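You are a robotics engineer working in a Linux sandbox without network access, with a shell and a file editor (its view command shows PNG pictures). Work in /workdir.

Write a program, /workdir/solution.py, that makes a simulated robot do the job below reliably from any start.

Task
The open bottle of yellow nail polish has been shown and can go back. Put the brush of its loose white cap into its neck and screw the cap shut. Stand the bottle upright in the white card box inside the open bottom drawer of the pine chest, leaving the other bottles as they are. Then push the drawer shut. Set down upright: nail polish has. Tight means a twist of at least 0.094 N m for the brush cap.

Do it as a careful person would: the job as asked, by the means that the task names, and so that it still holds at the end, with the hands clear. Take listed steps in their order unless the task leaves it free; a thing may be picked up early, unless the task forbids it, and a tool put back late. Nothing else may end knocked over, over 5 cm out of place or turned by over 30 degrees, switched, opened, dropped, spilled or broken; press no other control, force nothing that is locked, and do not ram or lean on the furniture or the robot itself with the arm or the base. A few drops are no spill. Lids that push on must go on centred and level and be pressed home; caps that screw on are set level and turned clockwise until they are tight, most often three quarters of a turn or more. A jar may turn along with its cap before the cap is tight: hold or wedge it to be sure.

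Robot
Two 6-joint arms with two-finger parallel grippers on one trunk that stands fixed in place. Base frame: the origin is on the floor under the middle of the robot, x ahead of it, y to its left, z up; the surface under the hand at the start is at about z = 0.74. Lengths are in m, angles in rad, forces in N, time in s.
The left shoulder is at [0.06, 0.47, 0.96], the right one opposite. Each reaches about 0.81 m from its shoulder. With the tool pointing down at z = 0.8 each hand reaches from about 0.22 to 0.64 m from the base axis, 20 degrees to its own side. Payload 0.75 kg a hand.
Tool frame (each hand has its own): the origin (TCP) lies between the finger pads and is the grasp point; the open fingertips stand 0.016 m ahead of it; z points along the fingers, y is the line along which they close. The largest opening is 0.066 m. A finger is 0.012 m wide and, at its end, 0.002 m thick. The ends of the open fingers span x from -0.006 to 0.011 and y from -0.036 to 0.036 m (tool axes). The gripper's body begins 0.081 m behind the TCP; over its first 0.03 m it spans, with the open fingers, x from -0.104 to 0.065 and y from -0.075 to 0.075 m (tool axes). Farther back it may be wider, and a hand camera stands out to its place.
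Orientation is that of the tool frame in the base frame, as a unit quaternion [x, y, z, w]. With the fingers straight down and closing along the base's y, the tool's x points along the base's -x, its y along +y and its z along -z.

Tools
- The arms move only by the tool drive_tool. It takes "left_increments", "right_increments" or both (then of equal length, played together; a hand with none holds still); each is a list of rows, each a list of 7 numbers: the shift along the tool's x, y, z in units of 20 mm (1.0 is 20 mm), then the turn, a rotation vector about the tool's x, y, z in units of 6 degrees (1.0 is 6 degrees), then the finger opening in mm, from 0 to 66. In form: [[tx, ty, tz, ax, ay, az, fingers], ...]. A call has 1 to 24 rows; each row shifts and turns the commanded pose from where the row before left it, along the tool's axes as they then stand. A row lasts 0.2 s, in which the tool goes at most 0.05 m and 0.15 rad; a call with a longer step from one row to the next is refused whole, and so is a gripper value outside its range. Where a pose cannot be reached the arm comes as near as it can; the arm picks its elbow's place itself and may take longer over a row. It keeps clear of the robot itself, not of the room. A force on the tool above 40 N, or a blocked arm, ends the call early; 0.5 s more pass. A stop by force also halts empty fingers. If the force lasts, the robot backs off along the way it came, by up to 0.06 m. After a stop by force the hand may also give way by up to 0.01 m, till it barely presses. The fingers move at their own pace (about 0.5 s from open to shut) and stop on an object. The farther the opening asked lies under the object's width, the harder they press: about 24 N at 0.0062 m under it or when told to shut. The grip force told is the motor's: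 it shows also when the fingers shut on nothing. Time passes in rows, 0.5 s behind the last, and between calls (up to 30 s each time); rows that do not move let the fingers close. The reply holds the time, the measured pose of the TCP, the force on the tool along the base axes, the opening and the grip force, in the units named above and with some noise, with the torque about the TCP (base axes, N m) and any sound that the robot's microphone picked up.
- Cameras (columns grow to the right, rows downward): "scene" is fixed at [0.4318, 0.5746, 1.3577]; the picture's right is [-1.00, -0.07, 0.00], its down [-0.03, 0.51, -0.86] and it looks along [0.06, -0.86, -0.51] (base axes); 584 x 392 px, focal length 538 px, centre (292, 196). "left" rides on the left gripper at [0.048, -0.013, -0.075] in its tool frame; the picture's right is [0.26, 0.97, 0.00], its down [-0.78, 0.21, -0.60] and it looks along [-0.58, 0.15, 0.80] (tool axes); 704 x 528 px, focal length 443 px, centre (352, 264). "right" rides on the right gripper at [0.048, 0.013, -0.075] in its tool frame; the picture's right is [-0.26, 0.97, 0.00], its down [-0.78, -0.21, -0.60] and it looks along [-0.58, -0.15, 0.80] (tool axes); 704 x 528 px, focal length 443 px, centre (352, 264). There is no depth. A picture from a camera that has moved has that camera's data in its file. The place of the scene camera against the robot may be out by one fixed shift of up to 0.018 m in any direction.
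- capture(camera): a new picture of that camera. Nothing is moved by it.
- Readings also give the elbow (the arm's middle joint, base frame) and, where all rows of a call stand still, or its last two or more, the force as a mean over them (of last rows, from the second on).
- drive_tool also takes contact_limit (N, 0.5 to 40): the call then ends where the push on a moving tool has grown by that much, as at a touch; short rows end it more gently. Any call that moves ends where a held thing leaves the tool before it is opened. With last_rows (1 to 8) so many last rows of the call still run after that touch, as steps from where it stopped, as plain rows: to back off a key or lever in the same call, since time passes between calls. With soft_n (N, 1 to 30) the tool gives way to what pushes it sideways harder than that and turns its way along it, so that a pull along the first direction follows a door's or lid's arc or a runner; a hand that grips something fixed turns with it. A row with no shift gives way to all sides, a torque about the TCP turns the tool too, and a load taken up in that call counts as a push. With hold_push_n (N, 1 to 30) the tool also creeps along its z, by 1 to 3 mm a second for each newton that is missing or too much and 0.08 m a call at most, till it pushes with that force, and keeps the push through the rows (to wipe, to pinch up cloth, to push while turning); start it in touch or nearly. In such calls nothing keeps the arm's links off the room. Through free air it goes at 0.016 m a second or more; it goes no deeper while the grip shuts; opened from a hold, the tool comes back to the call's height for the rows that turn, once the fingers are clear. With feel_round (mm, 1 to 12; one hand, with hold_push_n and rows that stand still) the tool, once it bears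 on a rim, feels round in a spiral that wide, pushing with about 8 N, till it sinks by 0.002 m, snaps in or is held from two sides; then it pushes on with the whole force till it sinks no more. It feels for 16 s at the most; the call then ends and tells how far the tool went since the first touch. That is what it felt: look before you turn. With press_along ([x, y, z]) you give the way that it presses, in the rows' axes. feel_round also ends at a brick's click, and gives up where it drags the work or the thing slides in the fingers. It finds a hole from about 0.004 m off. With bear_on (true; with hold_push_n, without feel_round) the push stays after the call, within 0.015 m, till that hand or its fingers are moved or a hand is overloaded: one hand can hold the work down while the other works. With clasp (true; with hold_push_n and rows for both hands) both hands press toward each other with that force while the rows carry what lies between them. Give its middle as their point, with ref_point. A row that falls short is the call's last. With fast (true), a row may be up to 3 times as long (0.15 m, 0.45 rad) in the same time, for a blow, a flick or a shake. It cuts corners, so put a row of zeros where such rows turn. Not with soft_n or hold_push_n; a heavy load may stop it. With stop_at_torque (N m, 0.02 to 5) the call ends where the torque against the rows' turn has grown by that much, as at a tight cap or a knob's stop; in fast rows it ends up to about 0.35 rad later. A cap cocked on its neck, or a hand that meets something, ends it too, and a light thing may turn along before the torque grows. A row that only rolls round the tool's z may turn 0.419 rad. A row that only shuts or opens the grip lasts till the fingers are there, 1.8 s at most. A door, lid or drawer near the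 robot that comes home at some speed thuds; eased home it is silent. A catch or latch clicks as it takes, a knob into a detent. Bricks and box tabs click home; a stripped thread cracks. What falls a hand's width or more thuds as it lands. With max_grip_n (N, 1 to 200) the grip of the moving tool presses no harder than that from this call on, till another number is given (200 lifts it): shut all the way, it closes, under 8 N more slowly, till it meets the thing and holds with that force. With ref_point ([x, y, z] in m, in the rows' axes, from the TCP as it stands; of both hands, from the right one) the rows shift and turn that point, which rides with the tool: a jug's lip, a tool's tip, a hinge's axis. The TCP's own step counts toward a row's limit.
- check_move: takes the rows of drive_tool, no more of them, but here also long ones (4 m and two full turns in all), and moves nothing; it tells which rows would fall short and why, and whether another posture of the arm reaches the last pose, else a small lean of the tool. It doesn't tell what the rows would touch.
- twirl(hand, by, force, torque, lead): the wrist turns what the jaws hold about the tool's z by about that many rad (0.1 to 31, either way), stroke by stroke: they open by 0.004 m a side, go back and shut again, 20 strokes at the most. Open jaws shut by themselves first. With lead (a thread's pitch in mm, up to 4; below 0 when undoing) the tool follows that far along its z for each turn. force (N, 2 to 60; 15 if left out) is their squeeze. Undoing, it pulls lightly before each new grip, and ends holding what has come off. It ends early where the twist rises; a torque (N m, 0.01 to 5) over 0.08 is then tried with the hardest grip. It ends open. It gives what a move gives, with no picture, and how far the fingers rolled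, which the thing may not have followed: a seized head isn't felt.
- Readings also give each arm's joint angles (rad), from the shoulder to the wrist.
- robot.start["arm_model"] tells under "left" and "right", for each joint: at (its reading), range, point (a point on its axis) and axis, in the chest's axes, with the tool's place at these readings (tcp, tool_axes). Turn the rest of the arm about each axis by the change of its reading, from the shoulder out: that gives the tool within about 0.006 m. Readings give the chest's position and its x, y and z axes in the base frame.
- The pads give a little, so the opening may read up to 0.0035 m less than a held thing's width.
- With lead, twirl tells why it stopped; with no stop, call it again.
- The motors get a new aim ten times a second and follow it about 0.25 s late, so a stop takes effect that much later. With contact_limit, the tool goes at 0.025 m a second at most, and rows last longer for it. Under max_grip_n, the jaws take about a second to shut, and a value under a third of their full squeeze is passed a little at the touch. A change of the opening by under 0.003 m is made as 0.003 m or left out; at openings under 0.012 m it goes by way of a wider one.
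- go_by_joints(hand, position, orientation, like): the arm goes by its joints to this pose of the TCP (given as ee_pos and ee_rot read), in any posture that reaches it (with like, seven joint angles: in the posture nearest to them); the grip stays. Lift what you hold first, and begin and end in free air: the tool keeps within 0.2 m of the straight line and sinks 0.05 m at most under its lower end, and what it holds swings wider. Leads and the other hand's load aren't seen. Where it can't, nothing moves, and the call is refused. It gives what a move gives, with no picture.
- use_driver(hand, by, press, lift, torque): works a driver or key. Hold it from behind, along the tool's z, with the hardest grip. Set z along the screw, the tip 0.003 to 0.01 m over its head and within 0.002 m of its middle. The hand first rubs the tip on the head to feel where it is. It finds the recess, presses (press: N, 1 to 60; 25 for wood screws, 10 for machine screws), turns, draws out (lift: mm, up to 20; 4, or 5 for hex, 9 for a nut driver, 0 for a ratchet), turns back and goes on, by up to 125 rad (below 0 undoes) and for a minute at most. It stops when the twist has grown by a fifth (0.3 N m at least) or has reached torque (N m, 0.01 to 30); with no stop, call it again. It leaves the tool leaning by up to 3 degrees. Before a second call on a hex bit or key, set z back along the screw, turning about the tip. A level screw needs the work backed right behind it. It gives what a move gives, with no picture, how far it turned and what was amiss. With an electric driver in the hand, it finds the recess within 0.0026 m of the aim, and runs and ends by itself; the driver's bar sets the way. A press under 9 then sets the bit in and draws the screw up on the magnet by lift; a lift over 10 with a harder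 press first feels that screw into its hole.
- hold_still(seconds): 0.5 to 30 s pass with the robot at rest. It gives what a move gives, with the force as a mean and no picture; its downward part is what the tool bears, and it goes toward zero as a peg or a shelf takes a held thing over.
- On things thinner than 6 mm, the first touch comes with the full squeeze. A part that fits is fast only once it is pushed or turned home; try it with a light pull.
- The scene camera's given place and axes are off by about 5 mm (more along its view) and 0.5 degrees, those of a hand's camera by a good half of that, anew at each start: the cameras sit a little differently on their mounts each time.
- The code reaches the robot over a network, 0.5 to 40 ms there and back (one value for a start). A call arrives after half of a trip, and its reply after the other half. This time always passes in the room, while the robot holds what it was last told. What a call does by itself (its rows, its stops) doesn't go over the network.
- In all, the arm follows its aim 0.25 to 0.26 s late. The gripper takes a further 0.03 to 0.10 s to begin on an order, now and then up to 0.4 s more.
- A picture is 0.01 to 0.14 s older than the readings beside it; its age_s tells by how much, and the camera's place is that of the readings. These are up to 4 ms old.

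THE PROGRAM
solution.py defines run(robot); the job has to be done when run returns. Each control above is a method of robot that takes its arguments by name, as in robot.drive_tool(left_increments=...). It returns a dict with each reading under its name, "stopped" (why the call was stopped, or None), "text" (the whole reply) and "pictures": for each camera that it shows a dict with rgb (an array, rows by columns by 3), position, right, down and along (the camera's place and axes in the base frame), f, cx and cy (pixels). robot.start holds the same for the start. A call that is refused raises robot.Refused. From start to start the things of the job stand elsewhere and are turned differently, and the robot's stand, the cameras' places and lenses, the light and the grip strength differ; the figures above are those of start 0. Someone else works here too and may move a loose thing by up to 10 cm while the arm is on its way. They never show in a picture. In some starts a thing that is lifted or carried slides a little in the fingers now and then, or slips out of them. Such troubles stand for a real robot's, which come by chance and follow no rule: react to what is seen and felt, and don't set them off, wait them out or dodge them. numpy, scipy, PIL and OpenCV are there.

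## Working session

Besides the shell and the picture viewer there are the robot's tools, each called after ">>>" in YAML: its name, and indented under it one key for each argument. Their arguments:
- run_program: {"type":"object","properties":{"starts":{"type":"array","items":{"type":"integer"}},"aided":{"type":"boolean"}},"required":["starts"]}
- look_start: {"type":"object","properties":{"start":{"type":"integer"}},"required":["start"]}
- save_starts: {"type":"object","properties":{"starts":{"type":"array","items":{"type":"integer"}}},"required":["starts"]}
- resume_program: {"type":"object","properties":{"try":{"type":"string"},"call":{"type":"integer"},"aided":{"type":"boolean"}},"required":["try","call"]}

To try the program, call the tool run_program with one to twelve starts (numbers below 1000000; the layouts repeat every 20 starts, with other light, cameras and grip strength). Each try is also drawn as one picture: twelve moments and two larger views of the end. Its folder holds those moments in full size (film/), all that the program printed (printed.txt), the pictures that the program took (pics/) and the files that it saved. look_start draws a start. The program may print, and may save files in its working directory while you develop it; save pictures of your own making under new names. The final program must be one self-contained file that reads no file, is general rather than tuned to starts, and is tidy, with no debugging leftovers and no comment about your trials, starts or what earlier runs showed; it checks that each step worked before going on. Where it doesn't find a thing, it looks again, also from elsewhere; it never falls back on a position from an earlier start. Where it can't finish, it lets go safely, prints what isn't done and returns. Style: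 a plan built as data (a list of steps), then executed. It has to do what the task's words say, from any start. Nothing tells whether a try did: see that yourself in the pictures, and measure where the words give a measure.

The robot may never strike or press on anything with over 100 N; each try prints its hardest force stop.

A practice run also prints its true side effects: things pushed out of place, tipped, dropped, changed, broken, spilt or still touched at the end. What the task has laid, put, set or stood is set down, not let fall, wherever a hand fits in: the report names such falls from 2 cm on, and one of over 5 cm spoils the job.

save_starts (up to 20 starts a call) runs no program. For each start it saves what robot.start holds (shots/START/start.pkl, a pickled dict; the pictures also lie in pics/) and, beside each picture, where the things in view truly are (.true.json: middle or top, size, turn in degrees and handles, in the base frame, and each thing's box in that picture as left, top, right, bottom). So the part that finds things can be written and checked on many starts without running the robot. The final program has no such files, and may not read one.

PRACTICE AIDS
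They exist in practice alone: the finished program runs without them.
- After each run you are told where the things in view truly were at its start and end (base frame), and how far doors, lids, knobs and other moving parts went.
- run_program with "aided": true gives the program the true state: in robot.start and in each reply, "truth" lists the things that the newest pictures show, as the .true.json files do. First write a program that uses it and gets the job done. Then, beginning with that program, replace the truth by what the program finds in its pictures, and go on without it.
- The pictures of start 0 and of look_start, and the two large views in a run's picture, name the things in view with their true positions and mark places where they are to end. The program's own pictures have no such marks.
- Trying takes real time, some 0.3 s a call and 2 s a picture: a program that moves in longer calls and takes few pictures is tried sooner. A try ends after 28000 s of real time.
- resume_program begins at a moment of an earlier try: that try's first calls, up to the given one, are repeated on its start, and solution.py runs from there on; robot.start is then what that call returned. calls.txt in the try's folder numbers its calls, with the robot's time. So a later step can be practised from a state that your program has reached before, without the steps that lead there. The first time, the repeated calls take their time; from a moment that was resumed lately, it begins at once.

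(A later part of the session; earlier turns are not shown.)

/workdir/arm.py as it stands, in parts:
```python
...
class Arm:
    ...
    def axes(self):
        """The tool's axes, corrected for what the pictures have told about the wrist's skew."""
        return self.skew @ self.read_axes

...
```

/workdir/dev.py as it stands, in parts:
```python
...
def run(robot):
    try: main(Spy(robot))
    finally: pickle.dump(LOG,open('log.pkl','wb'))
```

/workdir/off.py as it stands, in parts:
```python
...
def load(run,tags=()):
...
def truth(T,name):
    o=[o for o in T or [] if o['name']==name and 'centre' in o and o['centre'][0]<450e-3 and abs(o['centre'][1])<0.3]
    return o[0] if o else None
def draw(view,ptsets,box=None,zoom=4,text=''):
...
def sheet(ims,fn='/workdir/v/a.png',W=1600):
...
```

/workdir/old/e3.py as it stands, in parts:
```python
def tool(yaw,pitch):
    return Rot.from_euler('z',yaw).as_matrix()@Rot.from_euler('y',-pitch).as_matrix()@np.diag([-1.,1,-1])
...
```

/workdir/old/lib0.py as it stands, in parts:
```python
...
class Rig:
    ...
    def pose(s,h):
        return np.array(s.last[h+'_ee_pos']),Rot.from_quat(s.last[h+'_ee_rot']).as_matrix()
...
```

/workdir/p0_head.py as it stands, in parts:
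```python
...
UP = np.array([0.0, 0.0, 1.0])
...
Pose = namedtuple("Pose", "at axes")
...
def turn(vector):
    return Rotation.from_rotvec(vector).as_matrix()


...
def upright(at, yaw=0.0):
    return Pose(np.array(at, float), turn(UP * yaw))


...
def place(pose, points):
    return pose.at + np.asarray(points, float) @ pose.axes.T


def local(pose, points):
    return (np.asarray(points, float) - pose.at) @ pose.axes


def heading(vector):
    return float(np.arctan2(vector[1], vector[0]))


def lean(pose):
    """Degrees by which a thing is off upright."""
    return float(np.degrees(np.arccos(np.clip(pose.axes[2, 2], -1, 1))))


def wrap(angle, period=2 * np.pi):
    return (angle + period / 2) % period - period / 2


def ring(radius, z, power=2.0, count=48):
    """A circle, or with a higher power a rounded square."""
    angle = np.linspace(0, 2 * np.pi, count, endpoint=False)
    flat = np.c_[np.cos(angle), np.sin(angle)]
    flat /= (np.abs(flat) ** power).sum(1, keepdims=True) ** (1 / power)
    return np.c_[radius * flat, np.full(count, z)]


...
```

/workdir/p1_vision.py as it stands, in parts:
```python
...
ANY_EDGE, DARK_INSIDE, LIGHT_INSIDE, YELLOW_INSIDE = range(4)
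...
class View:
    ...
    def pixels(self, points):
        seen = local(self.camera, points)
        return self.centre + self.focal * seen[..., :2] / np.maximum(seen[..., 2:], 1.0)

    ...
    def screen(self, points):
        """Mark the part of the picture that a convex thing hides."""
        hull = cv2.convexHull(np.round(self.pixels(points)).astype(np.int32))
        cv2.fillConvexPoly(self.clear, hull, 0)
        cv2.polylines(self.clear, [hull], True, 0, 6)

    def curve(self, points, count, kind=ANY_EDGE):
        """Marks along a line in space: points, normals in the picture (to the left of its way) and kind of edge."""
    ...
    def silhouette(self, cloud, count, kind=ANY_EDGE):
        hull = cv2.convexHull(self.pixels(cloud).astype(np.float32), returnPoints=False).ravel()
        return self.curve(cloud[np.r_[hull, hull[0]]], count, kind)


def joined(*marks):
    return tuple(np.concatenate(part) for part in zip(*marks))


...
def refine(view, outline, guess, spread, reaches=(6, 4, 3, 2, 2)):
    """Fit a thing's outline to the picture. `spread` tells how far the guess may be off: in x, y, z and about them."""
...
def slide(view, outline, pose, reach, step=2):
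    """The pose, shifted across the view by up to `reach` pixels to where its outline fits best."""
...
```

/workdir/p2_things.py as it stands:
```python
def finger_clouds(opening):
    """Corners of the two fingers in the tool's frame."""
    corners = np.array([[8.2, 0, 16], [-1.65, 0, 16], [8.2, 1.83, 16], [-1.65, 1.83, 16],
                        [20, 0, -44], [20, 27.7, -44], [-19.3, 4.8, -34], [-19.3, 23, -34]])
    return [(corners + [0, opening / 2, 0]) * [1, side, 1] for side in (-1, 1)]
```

```bash
cd /workdir && ls old; cat old/e13.py; echo ------; cat old/e11.py; echo -----; cat old/e14.py; echo ----; cat show.py mont.py
```

```text
a1.py
a10.py
a11.py
a2.py
a3.py
a4.py
a5.py
a6.py
a7.py
a8.py
a9.py
ctl.py
e1.py
e10.py
e11.py
e12.py
e13.py
e14.py
e2.py
e3.py
e4.py
e5.py
e6.py
e7.py
e8.py
e9.py
lib0.py
tmp.py
vis_old.py
def yellow_mask(v):
    im=v.img;y=(np.minimum(im[...,0],im[...,1])-im[...,2])/(im[...,:2].mean(2)+10)
    lab,n=ni.label(y>0.4);k=np.argmax(ni.sum(y>0.4,lab,range(1,n+1)))+1;return lab==k
def main(robot):
    R,=revive(robot,'015_start7/arm50.pkl');R.sync()
    st=robot.start;robot.start=pickle.load(open('/workdir/shots/7/start.pkl','rb'));L=Arm(robot,'left');robot.start=st;L.read(st)
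    calibrate(L)
    # turn the bottle square and lift it
    b=truth(st['truth'],'nail polish bottle');yaw=np.arctan2(-R.axes[1,0],-R.axes[0,0]);print(yaw,b)
    R.glide(R.p+[0,0,40],R.axes,pace=8)
    want=yaw-np.radians(b['yaw']);want=(want-2.4+np.pi/4)%(np.pi/2)+2.4-np.pi/4;print('want',want)
    q=R.q.copy();roll=q[0]-want;R.send([q+R.lead.mean(1)+[0,0,0,0,0,(roll-q[5])*t] for t in np.linspace(0,1,int(abs(roll-q[5])/0.13)+2)])
    M=np.array([300,0,940.]);R.glide(M,down(want));R.settle(M,down(want),1.5,3,1);print(brief(R.reply));R.look('hang')
    D=down(np.pi/2,-np.pi/2);g=M+[0,6,-40]
    q=L.chain.inverse(g+[0,90,0],D,[0.8,0.5,2.1,-0.8,-1.2,-2.8])[0];print(q);q0=L.q
    L.send([q0+(q-q0)*t+L.lead.mean(1) for t in np.linspace(0,1,30)])
    for d in(80,40,15,0):
        L.glide(g+[0,d,0],D,pace=10);L.settle(g+[0,d,0],D,1,1.5,1);v=L.look(f'l{d}')
        m=yellow_mask(v);u=np.array(ni.center_of_mass(m))[::-1];ray=v.ray(u);P=v.pos+ray*(M[1]-v.pos[1])/ray[1];print('yellow at',P,brief(L.reply,'left'))
        g[0]=P[0];g[2]=P[2]-7
    L.settle(g,D,0.7,1.5,1)
    L.fingers(0,6,max_grip_n=200);print(brief(L.reply,'left'));print(brief(L.reply));L.look('lg');R.look('rg')
    keep(L,R)
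    for k in range(12):
        q=R.q.copy();q[5]+=0.03*(k%6+1)
        R.send([q+R.lead.mean(1)]*5);print('cw',yaws(R.reply),round(1000*(q[5]-R.q[5])),brief(R.reply))
    R.look('t');L.look('lt')
------
def regrasp(R,top,roll):
    R.fingers(50)
    for k in range(2):
        top,ax,q=fit_cap(R.look('c'),top,30);top=level(R,top,ax)
        yaw=R.q[0]-roll;D=down(yaw)
        if k==0:
            q=R.q.copy();R.send([q+R.lead.mean(1)+[0,0,0,0,0,(roll-q[5])*t] for t in np.linspace(0,1,int(abs(roll-q[5])/0.13)+2)])
        R.settle(top+[0,0,-11],D)
    R.fingers(0,6,max_grip_n=200);print('grasp',brief(R.reply));return top
def main(robot):
    R,=revive(robot,'011_start7/new.pkl');R.sync();print(brief(R.reply))
    top=np.array([277,-73,812.])
    for F in(6,12):
        top=regrasp(R,top,-2.8);keep(R)
        q=R.q.copy();R.send([R.pushing(q,-UP*F*t) for t in(.3,.6,1,1,1)]);print('press',brief(R.reply))
        for k in range(7):
            cmds=[]
            for i in range(6):
                q[5]+=0.131;cmds.append(R.pushing(q,-UP*F))
            R.send(cmds+cmds[-1:]*3);print('cw',yaws(R.reply),round(1000*(q[5]-R.q[5])),brief(R.reply))
        R.send([R.pushing(R.q,-UP*F*t) for t in(.6,.3,0,0)]);print('unpress',brief(R.reply));top=R.p+[0,0,11]
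        R.look('t')
-----
def main(robot):
    L=Arm(robot,'left');R=Arm(robot,'right');s=int(__import__('os').getcwd().split('start')[-1])%20
    import json
    T=json.load(open(f'/workdir/shots/{s}/pics/000_scene.true.json'))['things']
    b=np.array(truth(T,'nail polish bottle')['centre'])*1000;k=np.array([o for o in T if o['name']=='bottom drawer'][0]['handles'][0])*1000
    def go(A,p,D,tag):
        try: A.glide(np.array(p,float),D,pace=40);A.look(tag)
        except Trouble as e: print(tag,e)
    go(L,[270,300,1000],down(-1.0),'L0')
    go(R,[300,-170,1050],down(1.57,-0.2),'T1');calibrate(R)
    go(R,[300,-100,950],down(1.57,-0.1),'T2')
    go(R,[400,-330,1100],down(1.57,-0.2),'D1')
    go(R,[330,-240,1100],down(0,-0.1),'D2')
    go(R,k+[75,-60,170],down(1.57,-0.1),'B1')
    go(R,k+[80,46,130],down(1.57,0),'B2')
    go(R,k+[80,46,130],down(0,0),'B3')
    go(R,k+[-100,46,150],down(0,0),'F1')
    go(R,[b[0],b[1],1000],down(1.57),'b')
    if s in(4,0):
        for yaw in(-1,0,1,2,3): go(R,b+[0,0,95],down(yaw),f'y{yaw}')
        for yaw,pt in((3,-0.3),(2,0.4),(1,0.4),(1,0.8)):
            D=down(yaw,pt);go(R,b+[0,0,10]-D[:,2]*70,D,f'p{yaw}')
        go(R,b+[0,0,200],down(1),'up')
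----
import sys,pickle
from off import *
run=sys.argv[1];box=list(map(int,sys.argv[2].split(',')));z=float(sys.argv[3]);tags=sys.argv[4:]
L=pickle.load(open(f'runs/{run}/log.pkl','rb'));ims=[]
for e in L:
    if not tags or any(e['tag'].startswith(t) for t in tags):
        im=cv2.resize(e['pic']['rgb'][box[1]:box[3],box[0]:box[2]],None,fx=z,fy=z,interpolation=cv2.INTER_CUBIC if z>1 else cv2.INTER_AREA).copy()
        cv2.putText(im,e['tag'],(3,14),0,0.5,(255,0,0),1);ims.append(im)
sheet(ims,'v/a.png')
import sys
from PIL import Image
out=sys.argv[1]; cols=int(sys.argv[2]); sc=float(sys.argv[3]); fs=sys.argv[4:]
ims=[Image.open(f).convert('RGB') for f in fs]
w=int(max(i.width for i in ims)*sc);h=int(max(i.height for i in ims)*sc)
W=Image.new('RGB',(w*cols,h*((len(ims)+cols-1)//cols)))
for k,i in enumerate(ims): W.paste(i.resize((int(i.width*sc),int(i.height*sc)),Image.LANCZOS),(w*(k%cols),h*(k//cols)))
W.save(out)
```

```bash
cd /workdir && python -c "
from off import *
for r in ('018_start4','018_start0','018_start10','018_start2'):
    V=load(r);print(r,[v.tag for v in V])
V=load('018_start4');
import pprint;pprint.pprint(V[1].truth)
"; cat start0/pics/000_scene.json
```

```text
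018_start4 ['L0.0', 'T1.1', 'calibrate.2', 'T2.3', 'D1.4', 'D2.5', 'B1.6', 'B2.7', 'B3.8', 'F1.9', 'b.10', 'y-1.11', 'y0.12', 'y1.13', 'y2.14', 'y3.15', 'p3.16', 'p2.17', 'p1.18', 'p1.19', 'up.20']
018_start0 ['L0.0', 'T1.1', 'calibrate.2', 'T2.3', 'D1.4', 'D2.5', 'B1.6', 'B2.7', 'B3.8', 'F1.9', 'b.10', 'y-1.11', 'y0.12', 'y1.13', 'y2.14', 'y3.15', 'p3.16', 'p2.17', 'p1.18', 'p1.19', 'up.20']
018_start10 ['L0.0', 'T1.1', 'calibrate.2', 'T2.3', 'D1.4', 'D2.5', 'B1.6', 'B2.7', 'B3.8', 'F1.9', 'b.10']
018_start2 ['L0.0', 'T1.1', 'calibrate.2', 'T2.3', 'D1.4', 'D2.5', 'B1.6', 'B2.7', 'B3.8', 'F1.9']
[{'centre': [0.231, -0.069, 0.765],
  'foot_top_z': [0.74, 0.79],
  'name': 'nail polish bottle',
  'size': [0.026, 0.026, 0.05],
  'tilt': 0,
  'yaw': -34.0},
 {'axis': [-1.0, 0.0, 0.0],
  'centre': [0.643, -0.297, 0.831],
  'handles': [[0.455, -0.298, 0.87]],
  'moves': 'slides',
  'name': 'bottom drawer',
  'now': 0.253,
  'shut_open': [0.0, 0.27]},
 {'centre': [0.46, 0.37, 0.779],
  'foot_top_z': [0.747, 0.812],
  'name': 'brush cap',
  'size': [0.017, 0.017, 0.065],
  'tilt': 0,
  'yaw': -90.0},
 {'centre': [0.33, -0.05, 0.769],
  'foot_top_z': [0.74, 0.798],
  'name': 'brush cap',
  'size': [0.018, 0.018, 0.058],
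  'tilt': 0,
  'yaw': -90.0},
 {'centre': [0.46, 0.37, 0.765],
  'foot_top_z': [0.74, 0.789],
  'name': 'settled polish bottle',
  'size': [0.031, 0.031, 0.049],
  'tilt': 0,
  'yaw': -90.0},
 {'centre': [0.552, -0.175, 0.84],
  'foot_top_z': [0.811, 0.869],
  'name': 'brush cap',
  'size': [0.018, 0.018, 0.058],
  'tilt': 0,
  'yaw': -94.0},
 {'centre': [0.302, 0.488, 0.743],
  'corners': [[0.417, 0.39, 0.743],
              [0.4, 0.607, 0.743],
              [0.18, 0.59, 0.744],
              [0.198, 0.374, 0.743]],
  'lies_open': 1.0,
  'name': 'face cloth',
  'own_corners': [[0.18, 0.59, 0.744],
                  [0.198, 0.374, 0.743],
                  [0.417, 0.39, 0.743],
                  [0.4, 0.607, 0.743]],
  'top_z': 0.745},
 {'centre': [0.49, 0.315, 0.765],
  'foot_top_z': [0.74, 0.789],
  'name': 'settled polish bottle',
  'size': [0.031, 0.031, 0.049],
  'tilt': 0,
  'yaw': -90.0},
 {'centre': [0.517, -0.329, 0.84],
  'foot_top_z': [0.811, 0.869],
  'name': 'brush cap',
  'size': [0.018, 0.018, 0.058],
  'tilt': 0,
  'yaw': -94.0},
 {'centre': [0.552, -0.175, 0.827],
  'foot_top_z': [0.802, 0.852],
  'name': 'nail polish bottle',
  'size': [0.026, 0.026, 0.05],
  'tilt': 0,
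  'yaw': -94.0},
 {'centre': [0.536, -0.252, 0.818],
  'foot_top_z': [0.8, 0.836],
  'name': 'card box',
  'size': [0.196, 0.062, 0.036],
  'tilt': 0,
  'yaw': -93.0},
 {'centre': [0.545, -0.321, 0.84],
  'foot_top_z': [0.811, 0.869],
  'name': 'brush cap',
  'size': [0.018, 0.018, 0.058],
  'tilt': 0,
  'yaw': -94.0},
 {'centre': [0.601, -0.203, 0.843],
  'foot_top_z': [0.807, 0.879],
  'name': 'brush cap',
  'size': [0.018, 0.018, 0.072],
  'tilt': 0,
  'yaw': -105.0},
 {'centre': [0.595, -0.26, 0.843],
  'foot_top_z': [0.807, 0.879],
  'name': 'brush cap',
  'size': [0.018, 0.018, 0.072],
  'tilt': 0,
  'yaw': -80.0},
 {'centre': [0.545, -0.321, 0.827],
  'foot_top_z': [0.802, 0.852],
  'name': 'nail polish bottle',
  'size': [0.026, 0.026, 0.05],
  'tilt': 0,
  'yaw': -94.0},
 {'centre': [0.616, -0.172, 0.843],
  'foot_top_z': [0.807, 0.879],
  'name': 'brush cap',
  'size': [0.018, 0.018, 0.072],
  'tilt': 0,
  'yaw': -70.0}]
{"position": [0.4318, 0.5746, 1.3577], "right": [-0.9977, -0.0676, 0.0], "down": [-0.0342, 0.5051, -0.8624], "along": [0.0583, -0.8604, -0.5063], "f": 538.5, "cx": 292.0, "cy": 196.0, "age_s": 0.114}
```

View /workdir/start0/pics/000_scene.png

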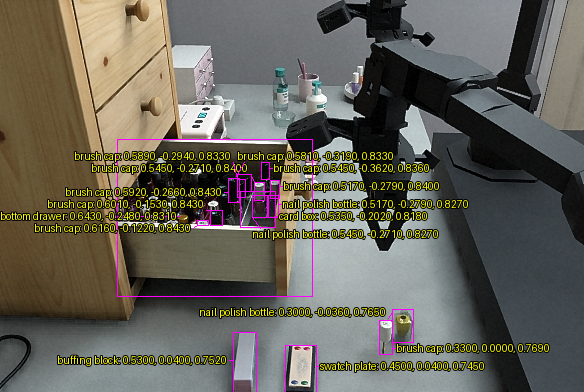

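```bash
cd /workdir && python -c "
from off import *
ims=[]
for r,t in (('018_start4','T1'),('018_start0','T1'),('018_start10','T1'),('018_start2','T1'),('018_start4','B1'),('018_start10','B1')):
    v=load(r,[t])[0];ims.append(v.raw.copy())
sheet(ims,W=1408)
"
```

```text
(no output)
```

View /workdir/v/a.png

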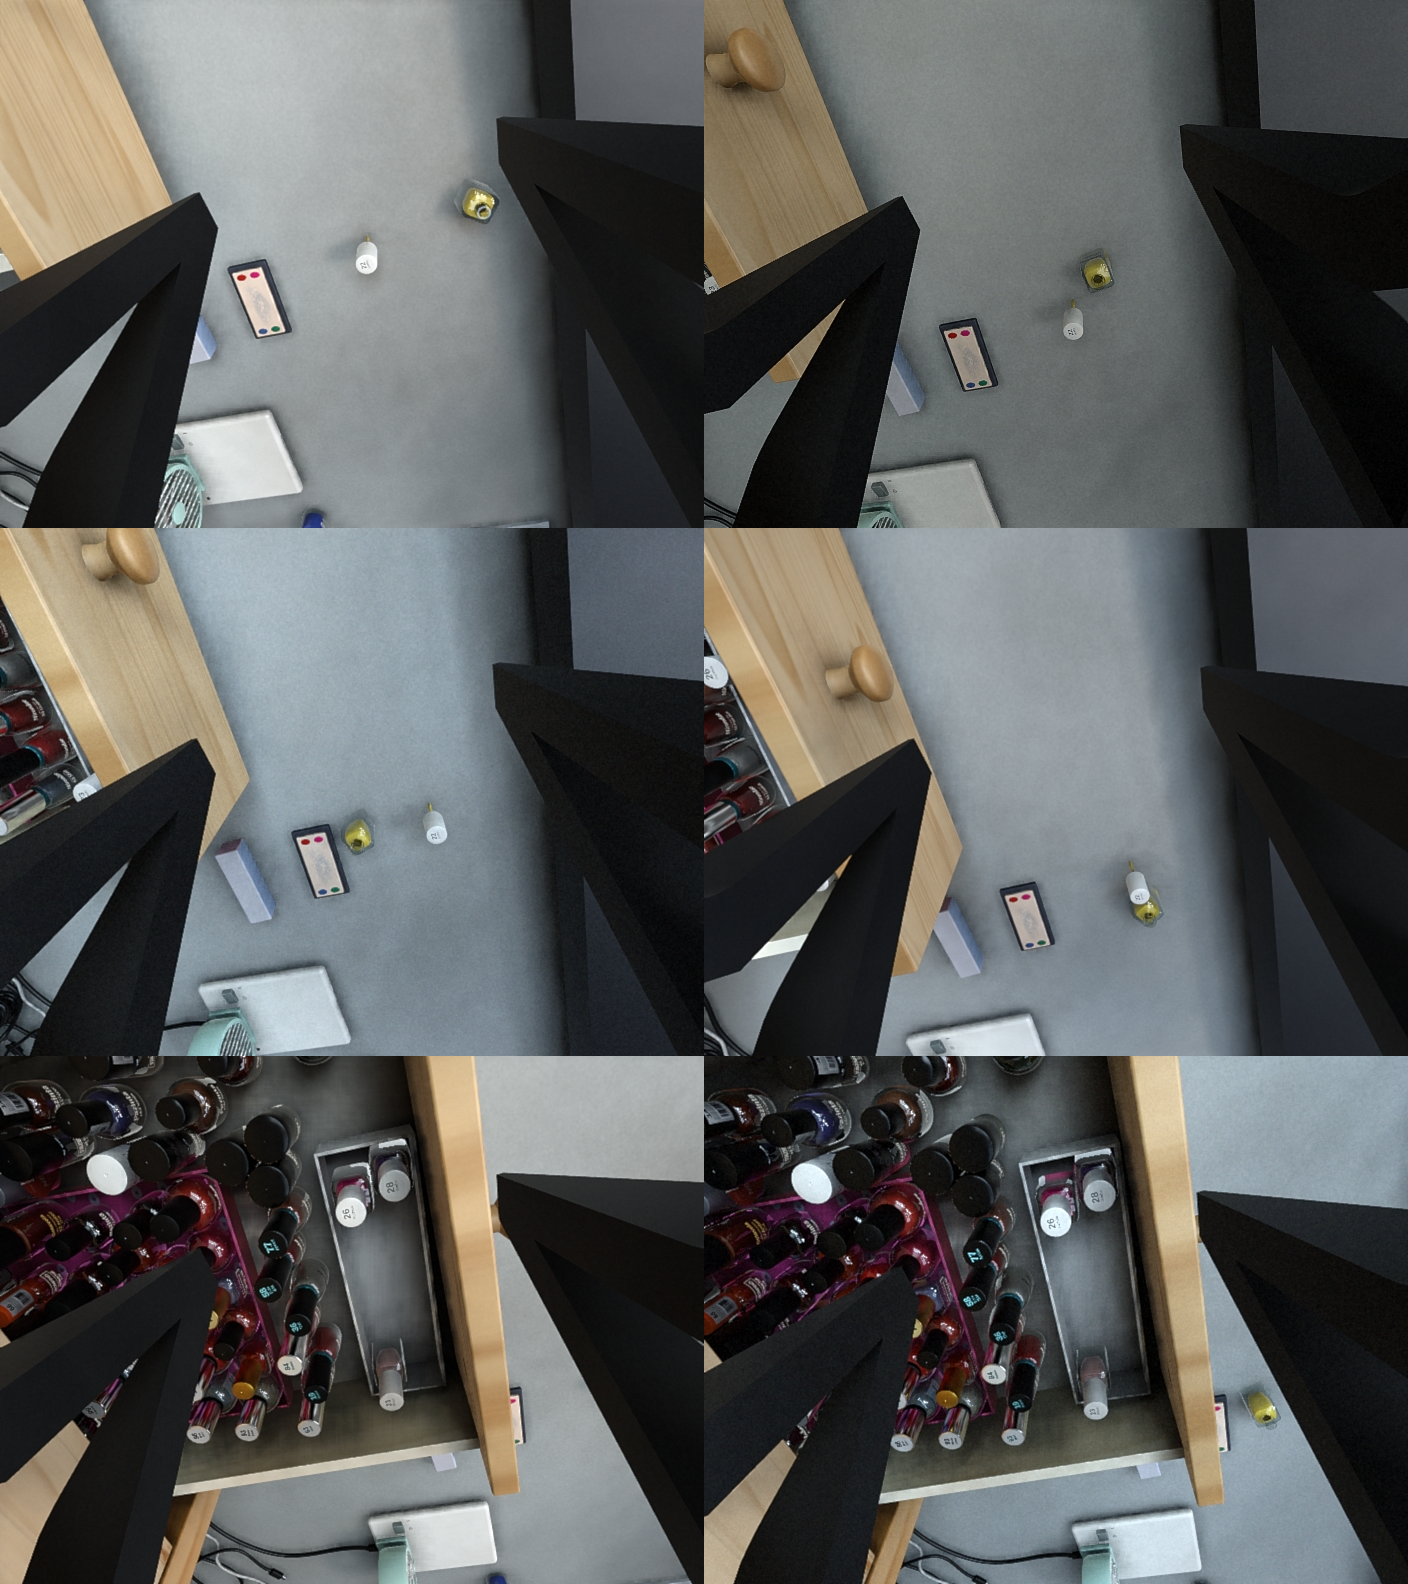

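```bash
cd /workdir && python -c "
from off import *
for s in range(20):
    T=json.load(open(f'shots/{s}/pics/000_scene.true.json'))['things']
    k=np.array([o for o in T if o['name']=='bottom drawer'][0]['handles'][0])*1000
    b=truth(T,'nail polish bottle');c=truth(T,'brush cap')
    if not b or not c: print(s,'missing',b,c,k);continue
    B=np.array(b['centre'][:2])*1000;C=np.array(c['centre'][:2])*1000
    d=lambda P:np.hypot(max(0,k[0]+25-P[0]),max(0,P[1]-k[1]-160))
    print(s,k,'B',B,b['yaw'],'C',C,'R reach %.0f %.0f L reach %.0f %.0f front %.0f %.0f gap %.0f'%(np.linalg.norm(B-[60,-470]),np.linalg.norm(C-[60,-470]),np.linalg.norm(B-[60,470]),np.linalg.norm(C-[60,470]),d(B),d(C),np.linalg.norm(B-C)))
ims=[]
for r,t in (('018_start4','D1'),('018_start4','D2'),('018_start4','F1'),('018_start2','D1'),('018_start2','D2'),('018_start2','B3')):
    v=load(r,[t])[0];ims.append(v.raw.copy())
sheet(ims,W=1408)
"
```

```text
0 [ 455. -248.  870.] B [300. -36.] 10.0 C [330.   0.] R reach 496 542 L reach 560 542 front 187 174 gap 47
1 [ 455. -248.  870.] B [233.  -9.] 99.0 C [330.   0.] R reach 492 542 L reach 509 542 front 259 174 gap 97
2 [ 405. -198.  870.] B [275.  90.] 34.0 C [280.  50.] R reach 600 565 L reach 437 474 front 201 174 gap 40
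3 [ 405. -248.  870.] B [323. -94.] 21.0 C [280.   0.] R reach 459 519 L reach 622 519 front 107 174 gap 103
4 [ 455. -298.  870.] B [231. -69.] -34.0 C [330. -50.] R reach 436 499 L reach 565 586 front 258 174 gap 101
5 [ 455. -197.  870.] B [389. -50.] -116.0 C [330.  50.] R reach 534 586 L reach 615 499 front 91 173 gap 116
6 [ 455. -247.  870.] B [398. -26.] 155.0 C [330.   0.] R reach 558 542 L reach 600 542 front 102 173 gap 73
7 [ 455. -248.  870.] B [277. -81.] 40.0 C [330.   0.] R reach 445 542 L reach 592 542 front 203 174 gap 97
8 [ 455. -248.  870.] B [ 378. -119.] -52.0 C [330.   0.] R reach 474 542 L reach 669 542 front 102 174 gap 128
9 [ 455. -248.  870.] B [261.  -3.] 45.0 C [330.   0.] R reach 508 542 L reach 514 542 front 235 174 gap 69
10 missing {'name': 'nail polish bottle', 'centre': [0.351, 0.004, 0.765], 'size': [0.026, 0.026, 0.05], 'yaw': -72.0, 'tilt': 0, 'foot_top_z': [0.74, 0.79], 'box': [325, 319, 346, 347]} None [ 405. -248.  870.]
11 missing {'name': 'nail polish bottle', 'centre': [0.393, -0.141, 0.765], 'size': [0.026, 0.026, 0.05], 'yaw': 98.0, 'tilt': 0, 'foot_top_z': [0.74, 0.79], 'box': [338, 249, 356, 273]} None [ 455. -248.  870.]
12 [ 455. -247.  870.] B [327. -74.] 49.0 C [330.   0.] R reach 478 542 L reach 606 542 front 154 173 gap 74
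13 [ 455. -298.  870.] B [ 290. -136.] -179.0 C [330. -50.] R reach 406 499 L reach 648 586 front 190 174 gap 95
14 [ 455. -248.  870.] B [210. -57.] 48.0 C [330.   0.] R reach 439 542 L reach 548 542 front 272 174 gap 133
15 [ 455. -248.  870.] B [413. -40.] -56.0 C [330.   0.] R reach 556 542 L reach 620 542 front 82 174 gap 92
16 [ 405. -248.  870.] B [346.  25.] -104.0 C [280.   0.] R reach 572 519 L reach 529 519 front 141 174 gap 71
17 [ 455. -248.  870.] B [ 347. -137.] 20.0 C [330.   0.] R reach 440 542 L reach 671 542 front 133 174 gap 138
18 [ 405. -247.  870.] B [ 275. -115.] 180.0 C [280.   0.] R reach 415 519 L reach 623 519 front 155 173 gap 115
19 [ 455. -298.  870.] B [ 245. -128.] -109.0 C [330. -50.] R reach 389 499 L reach 626 586 front 235 174 gap 115
```

View /workdir/v/a.png

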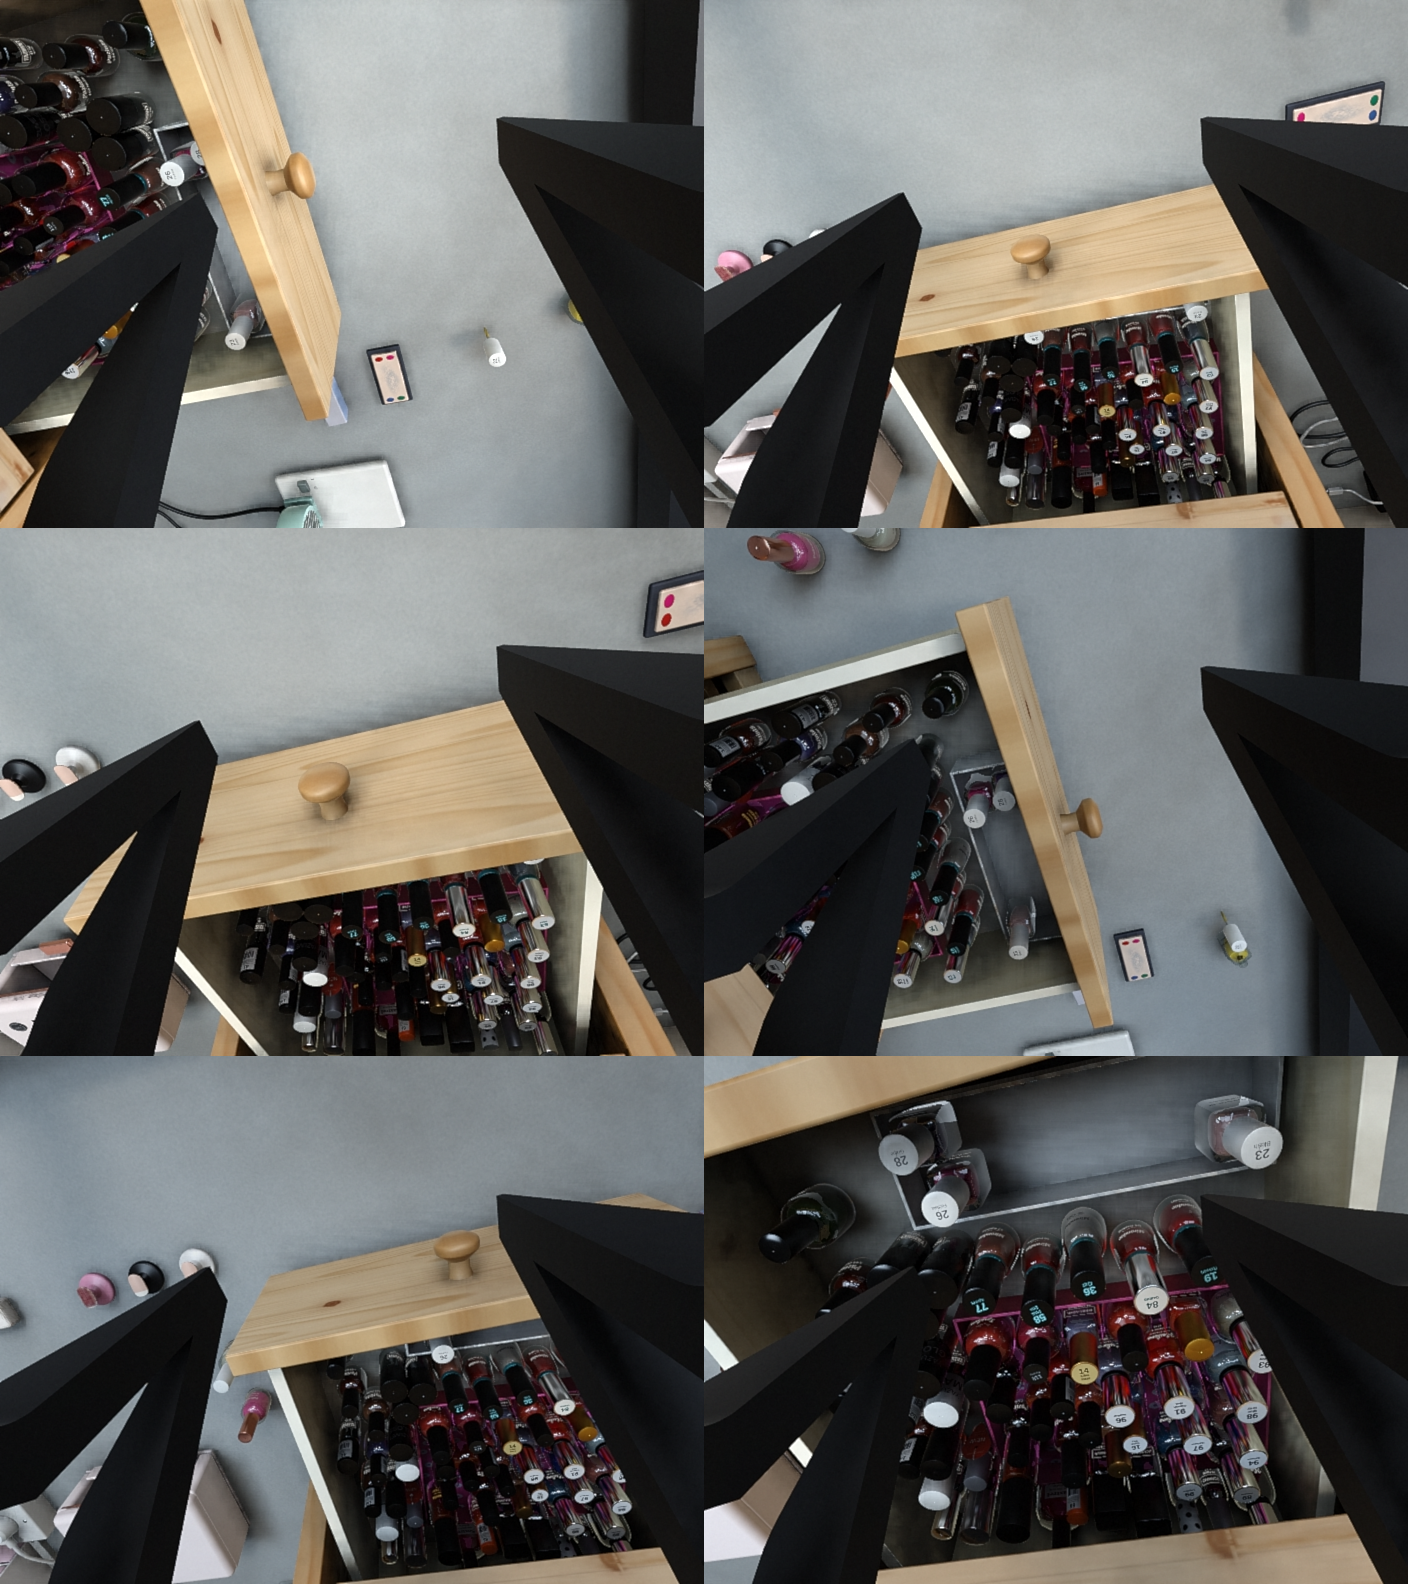

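```bash
cd /workdir && python -c "
from off import *
for r in ('010_start8','011_start7','015_start7','017_start7'): print(r,[v.tag for v in load(r)])
ims=[]
for r,t in (('011_start7','b0'),('011_start7','b2'),('011_start7','b4'),('010_start8','b0'),('015_start7','c'),('015_start7','t'),('017_start7','hang'),('017_start7','rg'),('017_start7','l80'),('017_start7','lg')):
    v=load(r,[t])[0];im=v.raw[0:400,150:550].copy();cv2.putText(im,v.run[:3]+v.tag,(3,14),0,0.5,(255,0,0),1);ims.append(im)
sheet(ims,W=1600)
"
```

```text
010_start8 ['cal', 'c0', 'c25', 'c-10', 'cshut', 'b0', 'b1', 'b2', 'b3', 'b4', 'b5', 'seated']
011_start7 ['cal', 'c0', 'c25', 'c-10', 'cshut', 'b0', 'b1', 'b2', 'b3', 'b4', 'seated']
015_start7 ['c.0', 'c.1', 't.2', 'c.3', 'c.4', 't.5']
017_start7 ['calibrate.0', 'hang.1', 'l80.2', 'l40.3', 'l15.4', 'l0.5', 'lg.6', 'rg.7', 't.8', 'lt.9']
```

View /workdir/v/a.png

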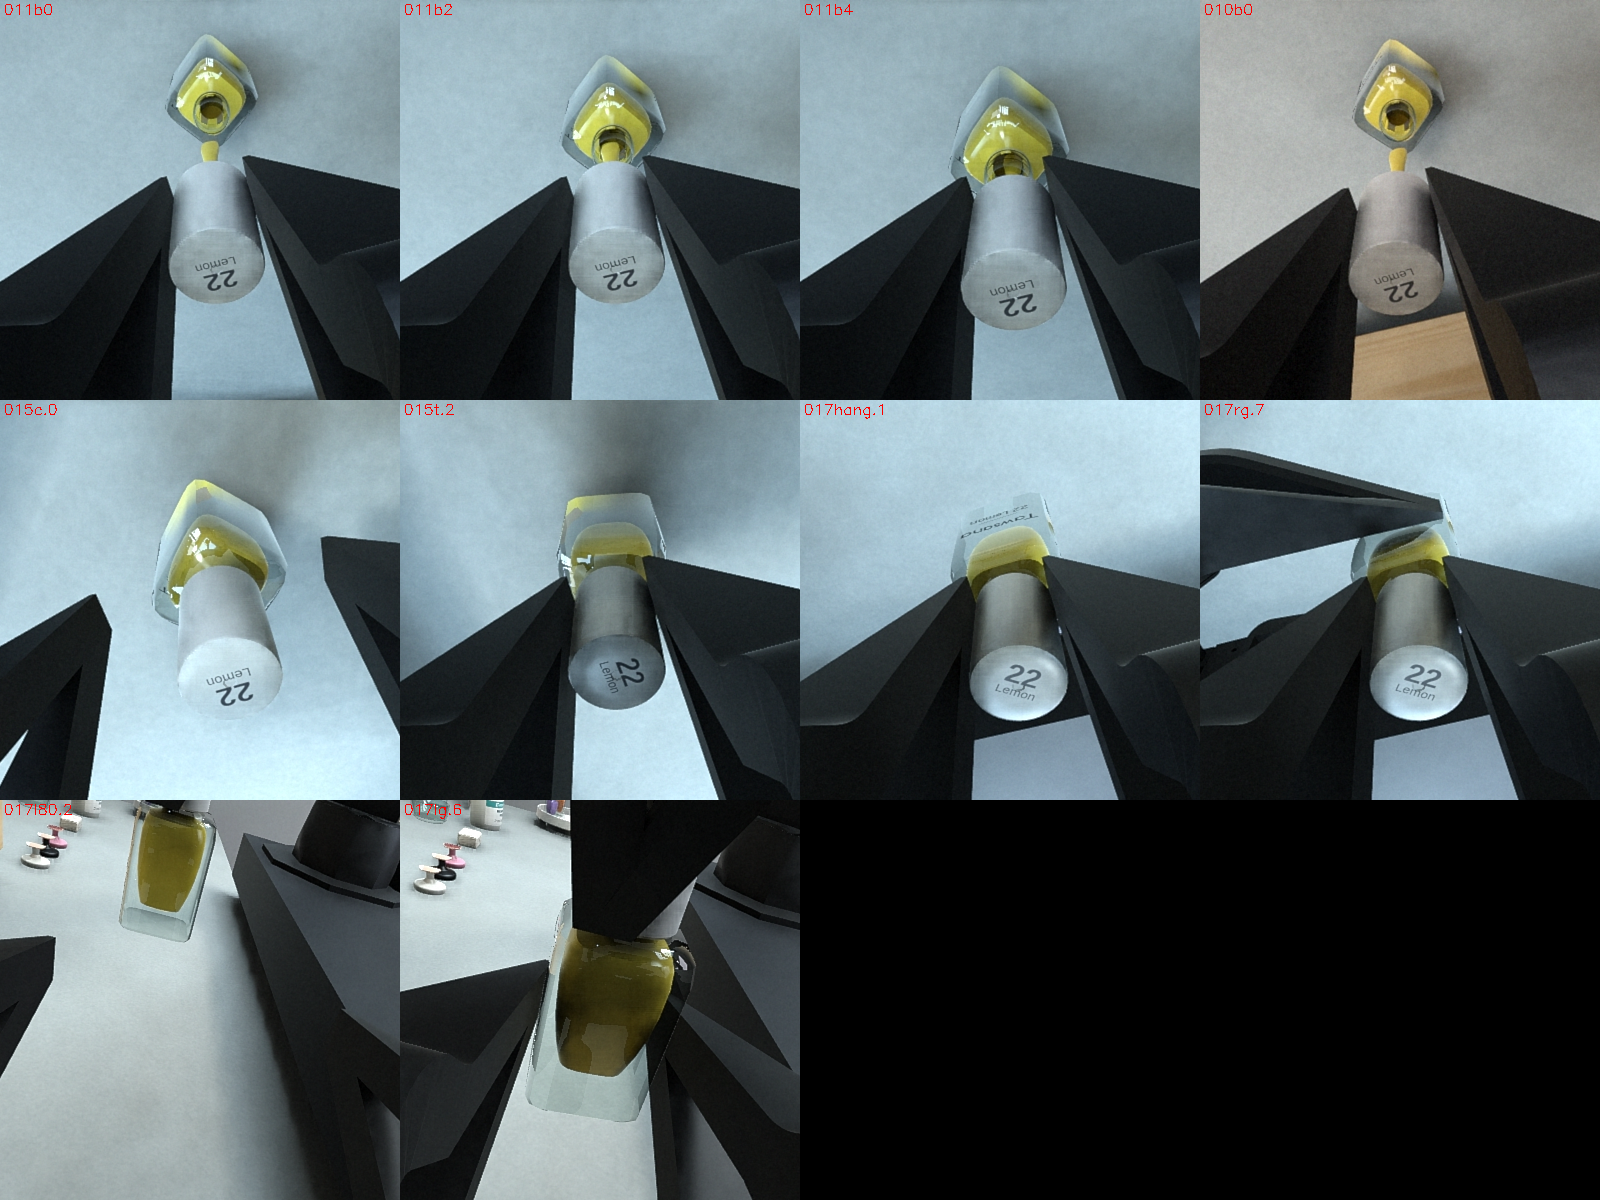

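```bash
cd /workdir && cat > p2_things.py <<'EOF'


# ---------------------------------------------------------------- what the things look like

CAP_RADIUS, CAP_SKIRT, CAP_LENGTH = 8.45, 26.8, 58.4
BOTTLE_HEIGHT, SHUT_HEIGHT = 50.0, 67.4
K = 0.98
CAP = np.vstack([ring(8.42, 0), ring(8.5, -CAP_SKIRT)])
POLISH = K * np.vstack([ring(half, z, 3.94) for half, z in
                        ((7.54, 8.0), (8.15, 10.0), (10.25, 20.6), (10.54, 30.2), (10.02, 33.2), (9.36, 35.0))])
GLASS = K * np.vstack([ring(13.16, 0.3, 6.55), ring(12.43, 36.6, 6.55)])


def finger_clouds(opening):
    """Corners of the two fingers in the tool's frame."""
    corners = np.array([[8.2, 0, 16], [-1.65, 0, 16], [8.2, 1.83, 16], [-1.65, 1.83, 16],
                        [20, 0, -44], [20, 27.7, -44], [-19.3, 4.8, -34], [-19.3, 23, -34]])
    return [(corners + [0, opening / 2, 0]) * [1, side, 1] for side in (-1, 1)]


def fingertips_outline(opening):
    tip = np.array([[12.11, 10.44, -4], [8.2, 1.83, 16], [8.2, 0, 16], [-1.65, 0, 16], [-8.72, 1.91, -4]])
    tips = [((tip + [0, opening / 2, 0]) * [1, side, 1])[::-side] for side in (-1, 1)]
    return lambda view, tool: joined(*[view.curve(place(tool, tip), 44, DARK_INSIDE) for tip in tips])


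def cap_outline(view, top):
    """The cap's pose is that of the middle of its top."""
    cloud = place(top, CAP)
    return joined(view.silhouette(cloud, 72), view.curve(cloud[np.r_[:48, 0]], 36))


def bottle_outline(view, foot):
    """The bottle's pose is that of the middle of its foot."""
    return joined(view.silhouette(place(foot, POLISH), 60, YELLOW_INSIDE), view.silhouette(place(foot, GLASS), 60))
EOF
cat > c1.py <<'EOF'
from off import *
ims=[]
for run in('010_start8','011_start7'):
    E=np.eye(3)
    for v in load(run,['b']):
        g=Pose(place(v.tool,[0,0,-10.5]),v.tool.axes@np.diag([1,-1,-1.]))
        c=refine(v,cap_outline,slide(v,cap_outline,g,30),[5,5,5,.1,.1,1e-4],(8,6,4,3,2,2))
        v.screen(place(c.pose,np.vstack([CAP,ring(2.4,-58.4)])))
        b=truth(v.truth,'nail polish bottle');t=truth(v.truth,'brush cap')
        B=np.array(b['centre'])*1000-[0,0,25];T=np.array(t['centre'])*1000
        p=slide(v,bottle_outline,upright(B,np.radians(b['yaw'])),40)
        f=refine(v,bottle_outline,p,[9,9,9,.003,.003,.1],(8,6,4,3,2,2))
        f2=refine(v,bottle_outline,f.pose,[9,9,9,.1,.1,.1],(3,2,2))
        rel=f.pose.at-place(c.pose,[0,0,-29.2])
        print(run,v.tag,'cap',local(v.tool,c.pose.at),'%.2f lean %.1f/%s'%(c.score,lean(c.pose),t['tilt']),'bot %.2f'%f.score,f.pose.at-B,'relerr',rel-(B-T),'yawerr %.1f'%(np.degrees(wrap(heading(f.pose.axes[:,0])-np.radians(b['yaw']),np.pi/2))),'free lean %.1f'%lean(f2.pose),f2.pose.at-f.pose.at,b['tilt'])
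        ims.append(draw(v,[v.pixels(cap_outline(v,c.pose)[0]),v.pixels(bottle_outline(v,f.pose)[0])],zoom=2))
for run,tags in(('015_start7',['c','t']),('012_start7',['']),('013_start7',[''])):
  try: V=load(run,tags)
  except Exception as e: print(e);continue
  for v in V:
    b=truth(v.truth,'nail polish bottle');t=truth(v.truth,'brush cap')
    if not b or not t: continue
    B=np.array(b['centre'])*1000-[0,0,25];T=np.array(t['centre'])*1000
    c=refine(v,cap_outline,slide(v,cap_outline,upright(T+[0,0,29.2]),50),[5,5,5,.1,.1,1e-4],(8,6,4,3,2,2))
    v.screen(place(c.pose,CAP))
    p=Pose(place(c.pose,[0,0,-68]),c.pose.axes@turn(UP*np.radians(b['yaw'])))
    f=refine(v,bottle_outline,p,[9,9,9,.003,.003,.1],(8,6,4,3,2,2))
    print(run,v.tag,'%.2f %.2f'%(c.score,f.score),local(c.pose,f.pose.at),T[2]+29.2-740,lean(c.pose))
    ims.append(draw(v,[v.pixels(cap_outline(v,c.pose)[0]),v.pixels(bottle_outline(v,f.pose)[0])],zoom=2))
sheet(ims)
EOF
python c1.py
```

```text
010_start8 b0 cap [-0.25  0.37 -8.44] 0.85 lean 1.1/0 bot 0.92 [ 0.38 -2.7   0.54] relerr [-0.09 -0.57  1.2 ] yawerr 4.5 free lean 1.1 [-0.   -0.22 -1.26] 0
010_start8 b1 cap [-0.2   0.36 -8.47] 0.93 lean 0.6/1 bot 0.90 [ 0.67 -2.63  0.43] relerr [-0.09 -0.13  0.86] yawerr 4.0 free lean 1.0 [ 0.03 -0.2  -1.25] 0
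010_start8 b2 cap [-1.23 -4.68 -8.21] 0.52 lean 2.2/1 bot 0.89 [ 0.48 -2.66  0.81] relerr [-1.6   4.   -1.28] yawerr 4.0 free lean 0.9 [-0.01 -0.18 -0.89] 0
010_start8 b3 cap [-0.26  0.39 -6.21] 0.94 lean 1.6/1 bot 0.87 [ 0.54 -2.67  0.78] relerr [ 0.44 -0.01  1.36] yawerr 3.9 free lean 0.7 [-0.03 -0.16 -0.54] 0
010_start8 b4 cap [-0.28  0.38 -6.15] 0.93 lean 1.6/1 bot 0.84 [ 0.53 -2.74  0.32] relerr [-0.01 -0.36  0.45] yawerr 3.6 free lean 0.7 [ 0.02 -0.18 -0.64] 0
010_start8 b5 cap [-0.33  0.34 -6.09] 0.98 lean 0.9/1 bot 0.90 [ 0.97 -2.87  0.52] relerr [ 0.4  -1.05  1.02] yawerr 4.1 free lean 0.9 [-0.08 -0.22 -0.56] 0
011_start7 b0 cap [  0.27   0.28 -10.13] 0.88 lean 1.0/1 bot 0.89 [-2.73  2.95  0.89] relerr [ 1.33 -0.78 -0.64] yawerr -2.4 free lean 0.5 [ 0.02  0.05 -0.48] 0
011_start7 b1 cap [  0.25   0.29 -10.14] 0.93 lean 1.0/1 bot 0.87 [-2.68  2.98  1.03] relerr [ 1.68 -0.79 -0.61] yawerr -2.3 free lean 0.3 [ 0.02  0.03 -0.38] 0
011_start7 b2 cap [  0.38   0.33 -10.22] 0.89 lean 1.0/1 bot 0.90 [-2.54  2.92  1.54] relerr [ 1.23 -0.03  0.31] yawerr -2.6 free lean 0.1 [-0.01 -0.   -0.05] 0
011_start7 b3 cap [  5.39  -2.13 -11.1 ] 0.48 lean 1.6/2 bot 0.91 [-1.95  2.34  1.14] relerr [4.85 2.46 6.74] yawerr -1.7 free lean 0.1 [-0.03  0.    0.19] 0
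011_start7 b4 cap [ 4.81 -1.97 -9.8 ] 0.40 lean 2.4/1 bot 0.84 [-2.2   3.08  0.96] relerr [5.81 2.78 7.82] yawerr -1.8 free lean 0.3 [-0.   -0.01  0.16] 0
015_start7 c.0 0.82 0.94 [  0.59  -0.69 -70.33] 70.20000000000005 0.42875485460289287
015_start7 c.1 0.90 0.91 [ -1.02  -0.73 -70.48] 70.20000000000005 0.26394898687211854
015_start7 t.2 0.97 0.87 [ -0.37  -1.13 -68.6 ] 68.20000000000005 0.9460363892980702
015_start7 c.3 0.88 0.87 [ -0.12  -1.51 -68.29] 68.20000000000005 0.3414717120466938
015_start7 c.4 0.90 0.87 [ -1.04  -0.65 -68.27] 68.20000000000005 0.1973210214342309
015_start7 t.5 0.97 0.74 [ -0.4   -0.83 -66.6 ] 67.20000000000005 0.32619011011084775
012_start7 t 0.70 0.30 [ -2.01   1.9  -67.4 ] 73.20000000000005 6.034941820966844
012_start7 f 0.65 0.27 [ -1.93   0.77 -67.25] 73.20000000000005 5.0421478683001935
012_start7 o 0.92 0.91 [  0.4   -0.29 -69.74] 70.20000000000005 1.002812593880779
013_start7 c0 0.47 0.66 [ -0.99   1.08 -70.74] 72.20000000000005 6.046243663799124
013_start7 c1 0.89 0.87 [ -1.34   0.2  -70.15] 70.20000000000005 3.872326529599446
013_start7 t 0.48 0.35 [ -4.66  -3.02 -82.93] 70.20000000000005 5.773724553120713
```

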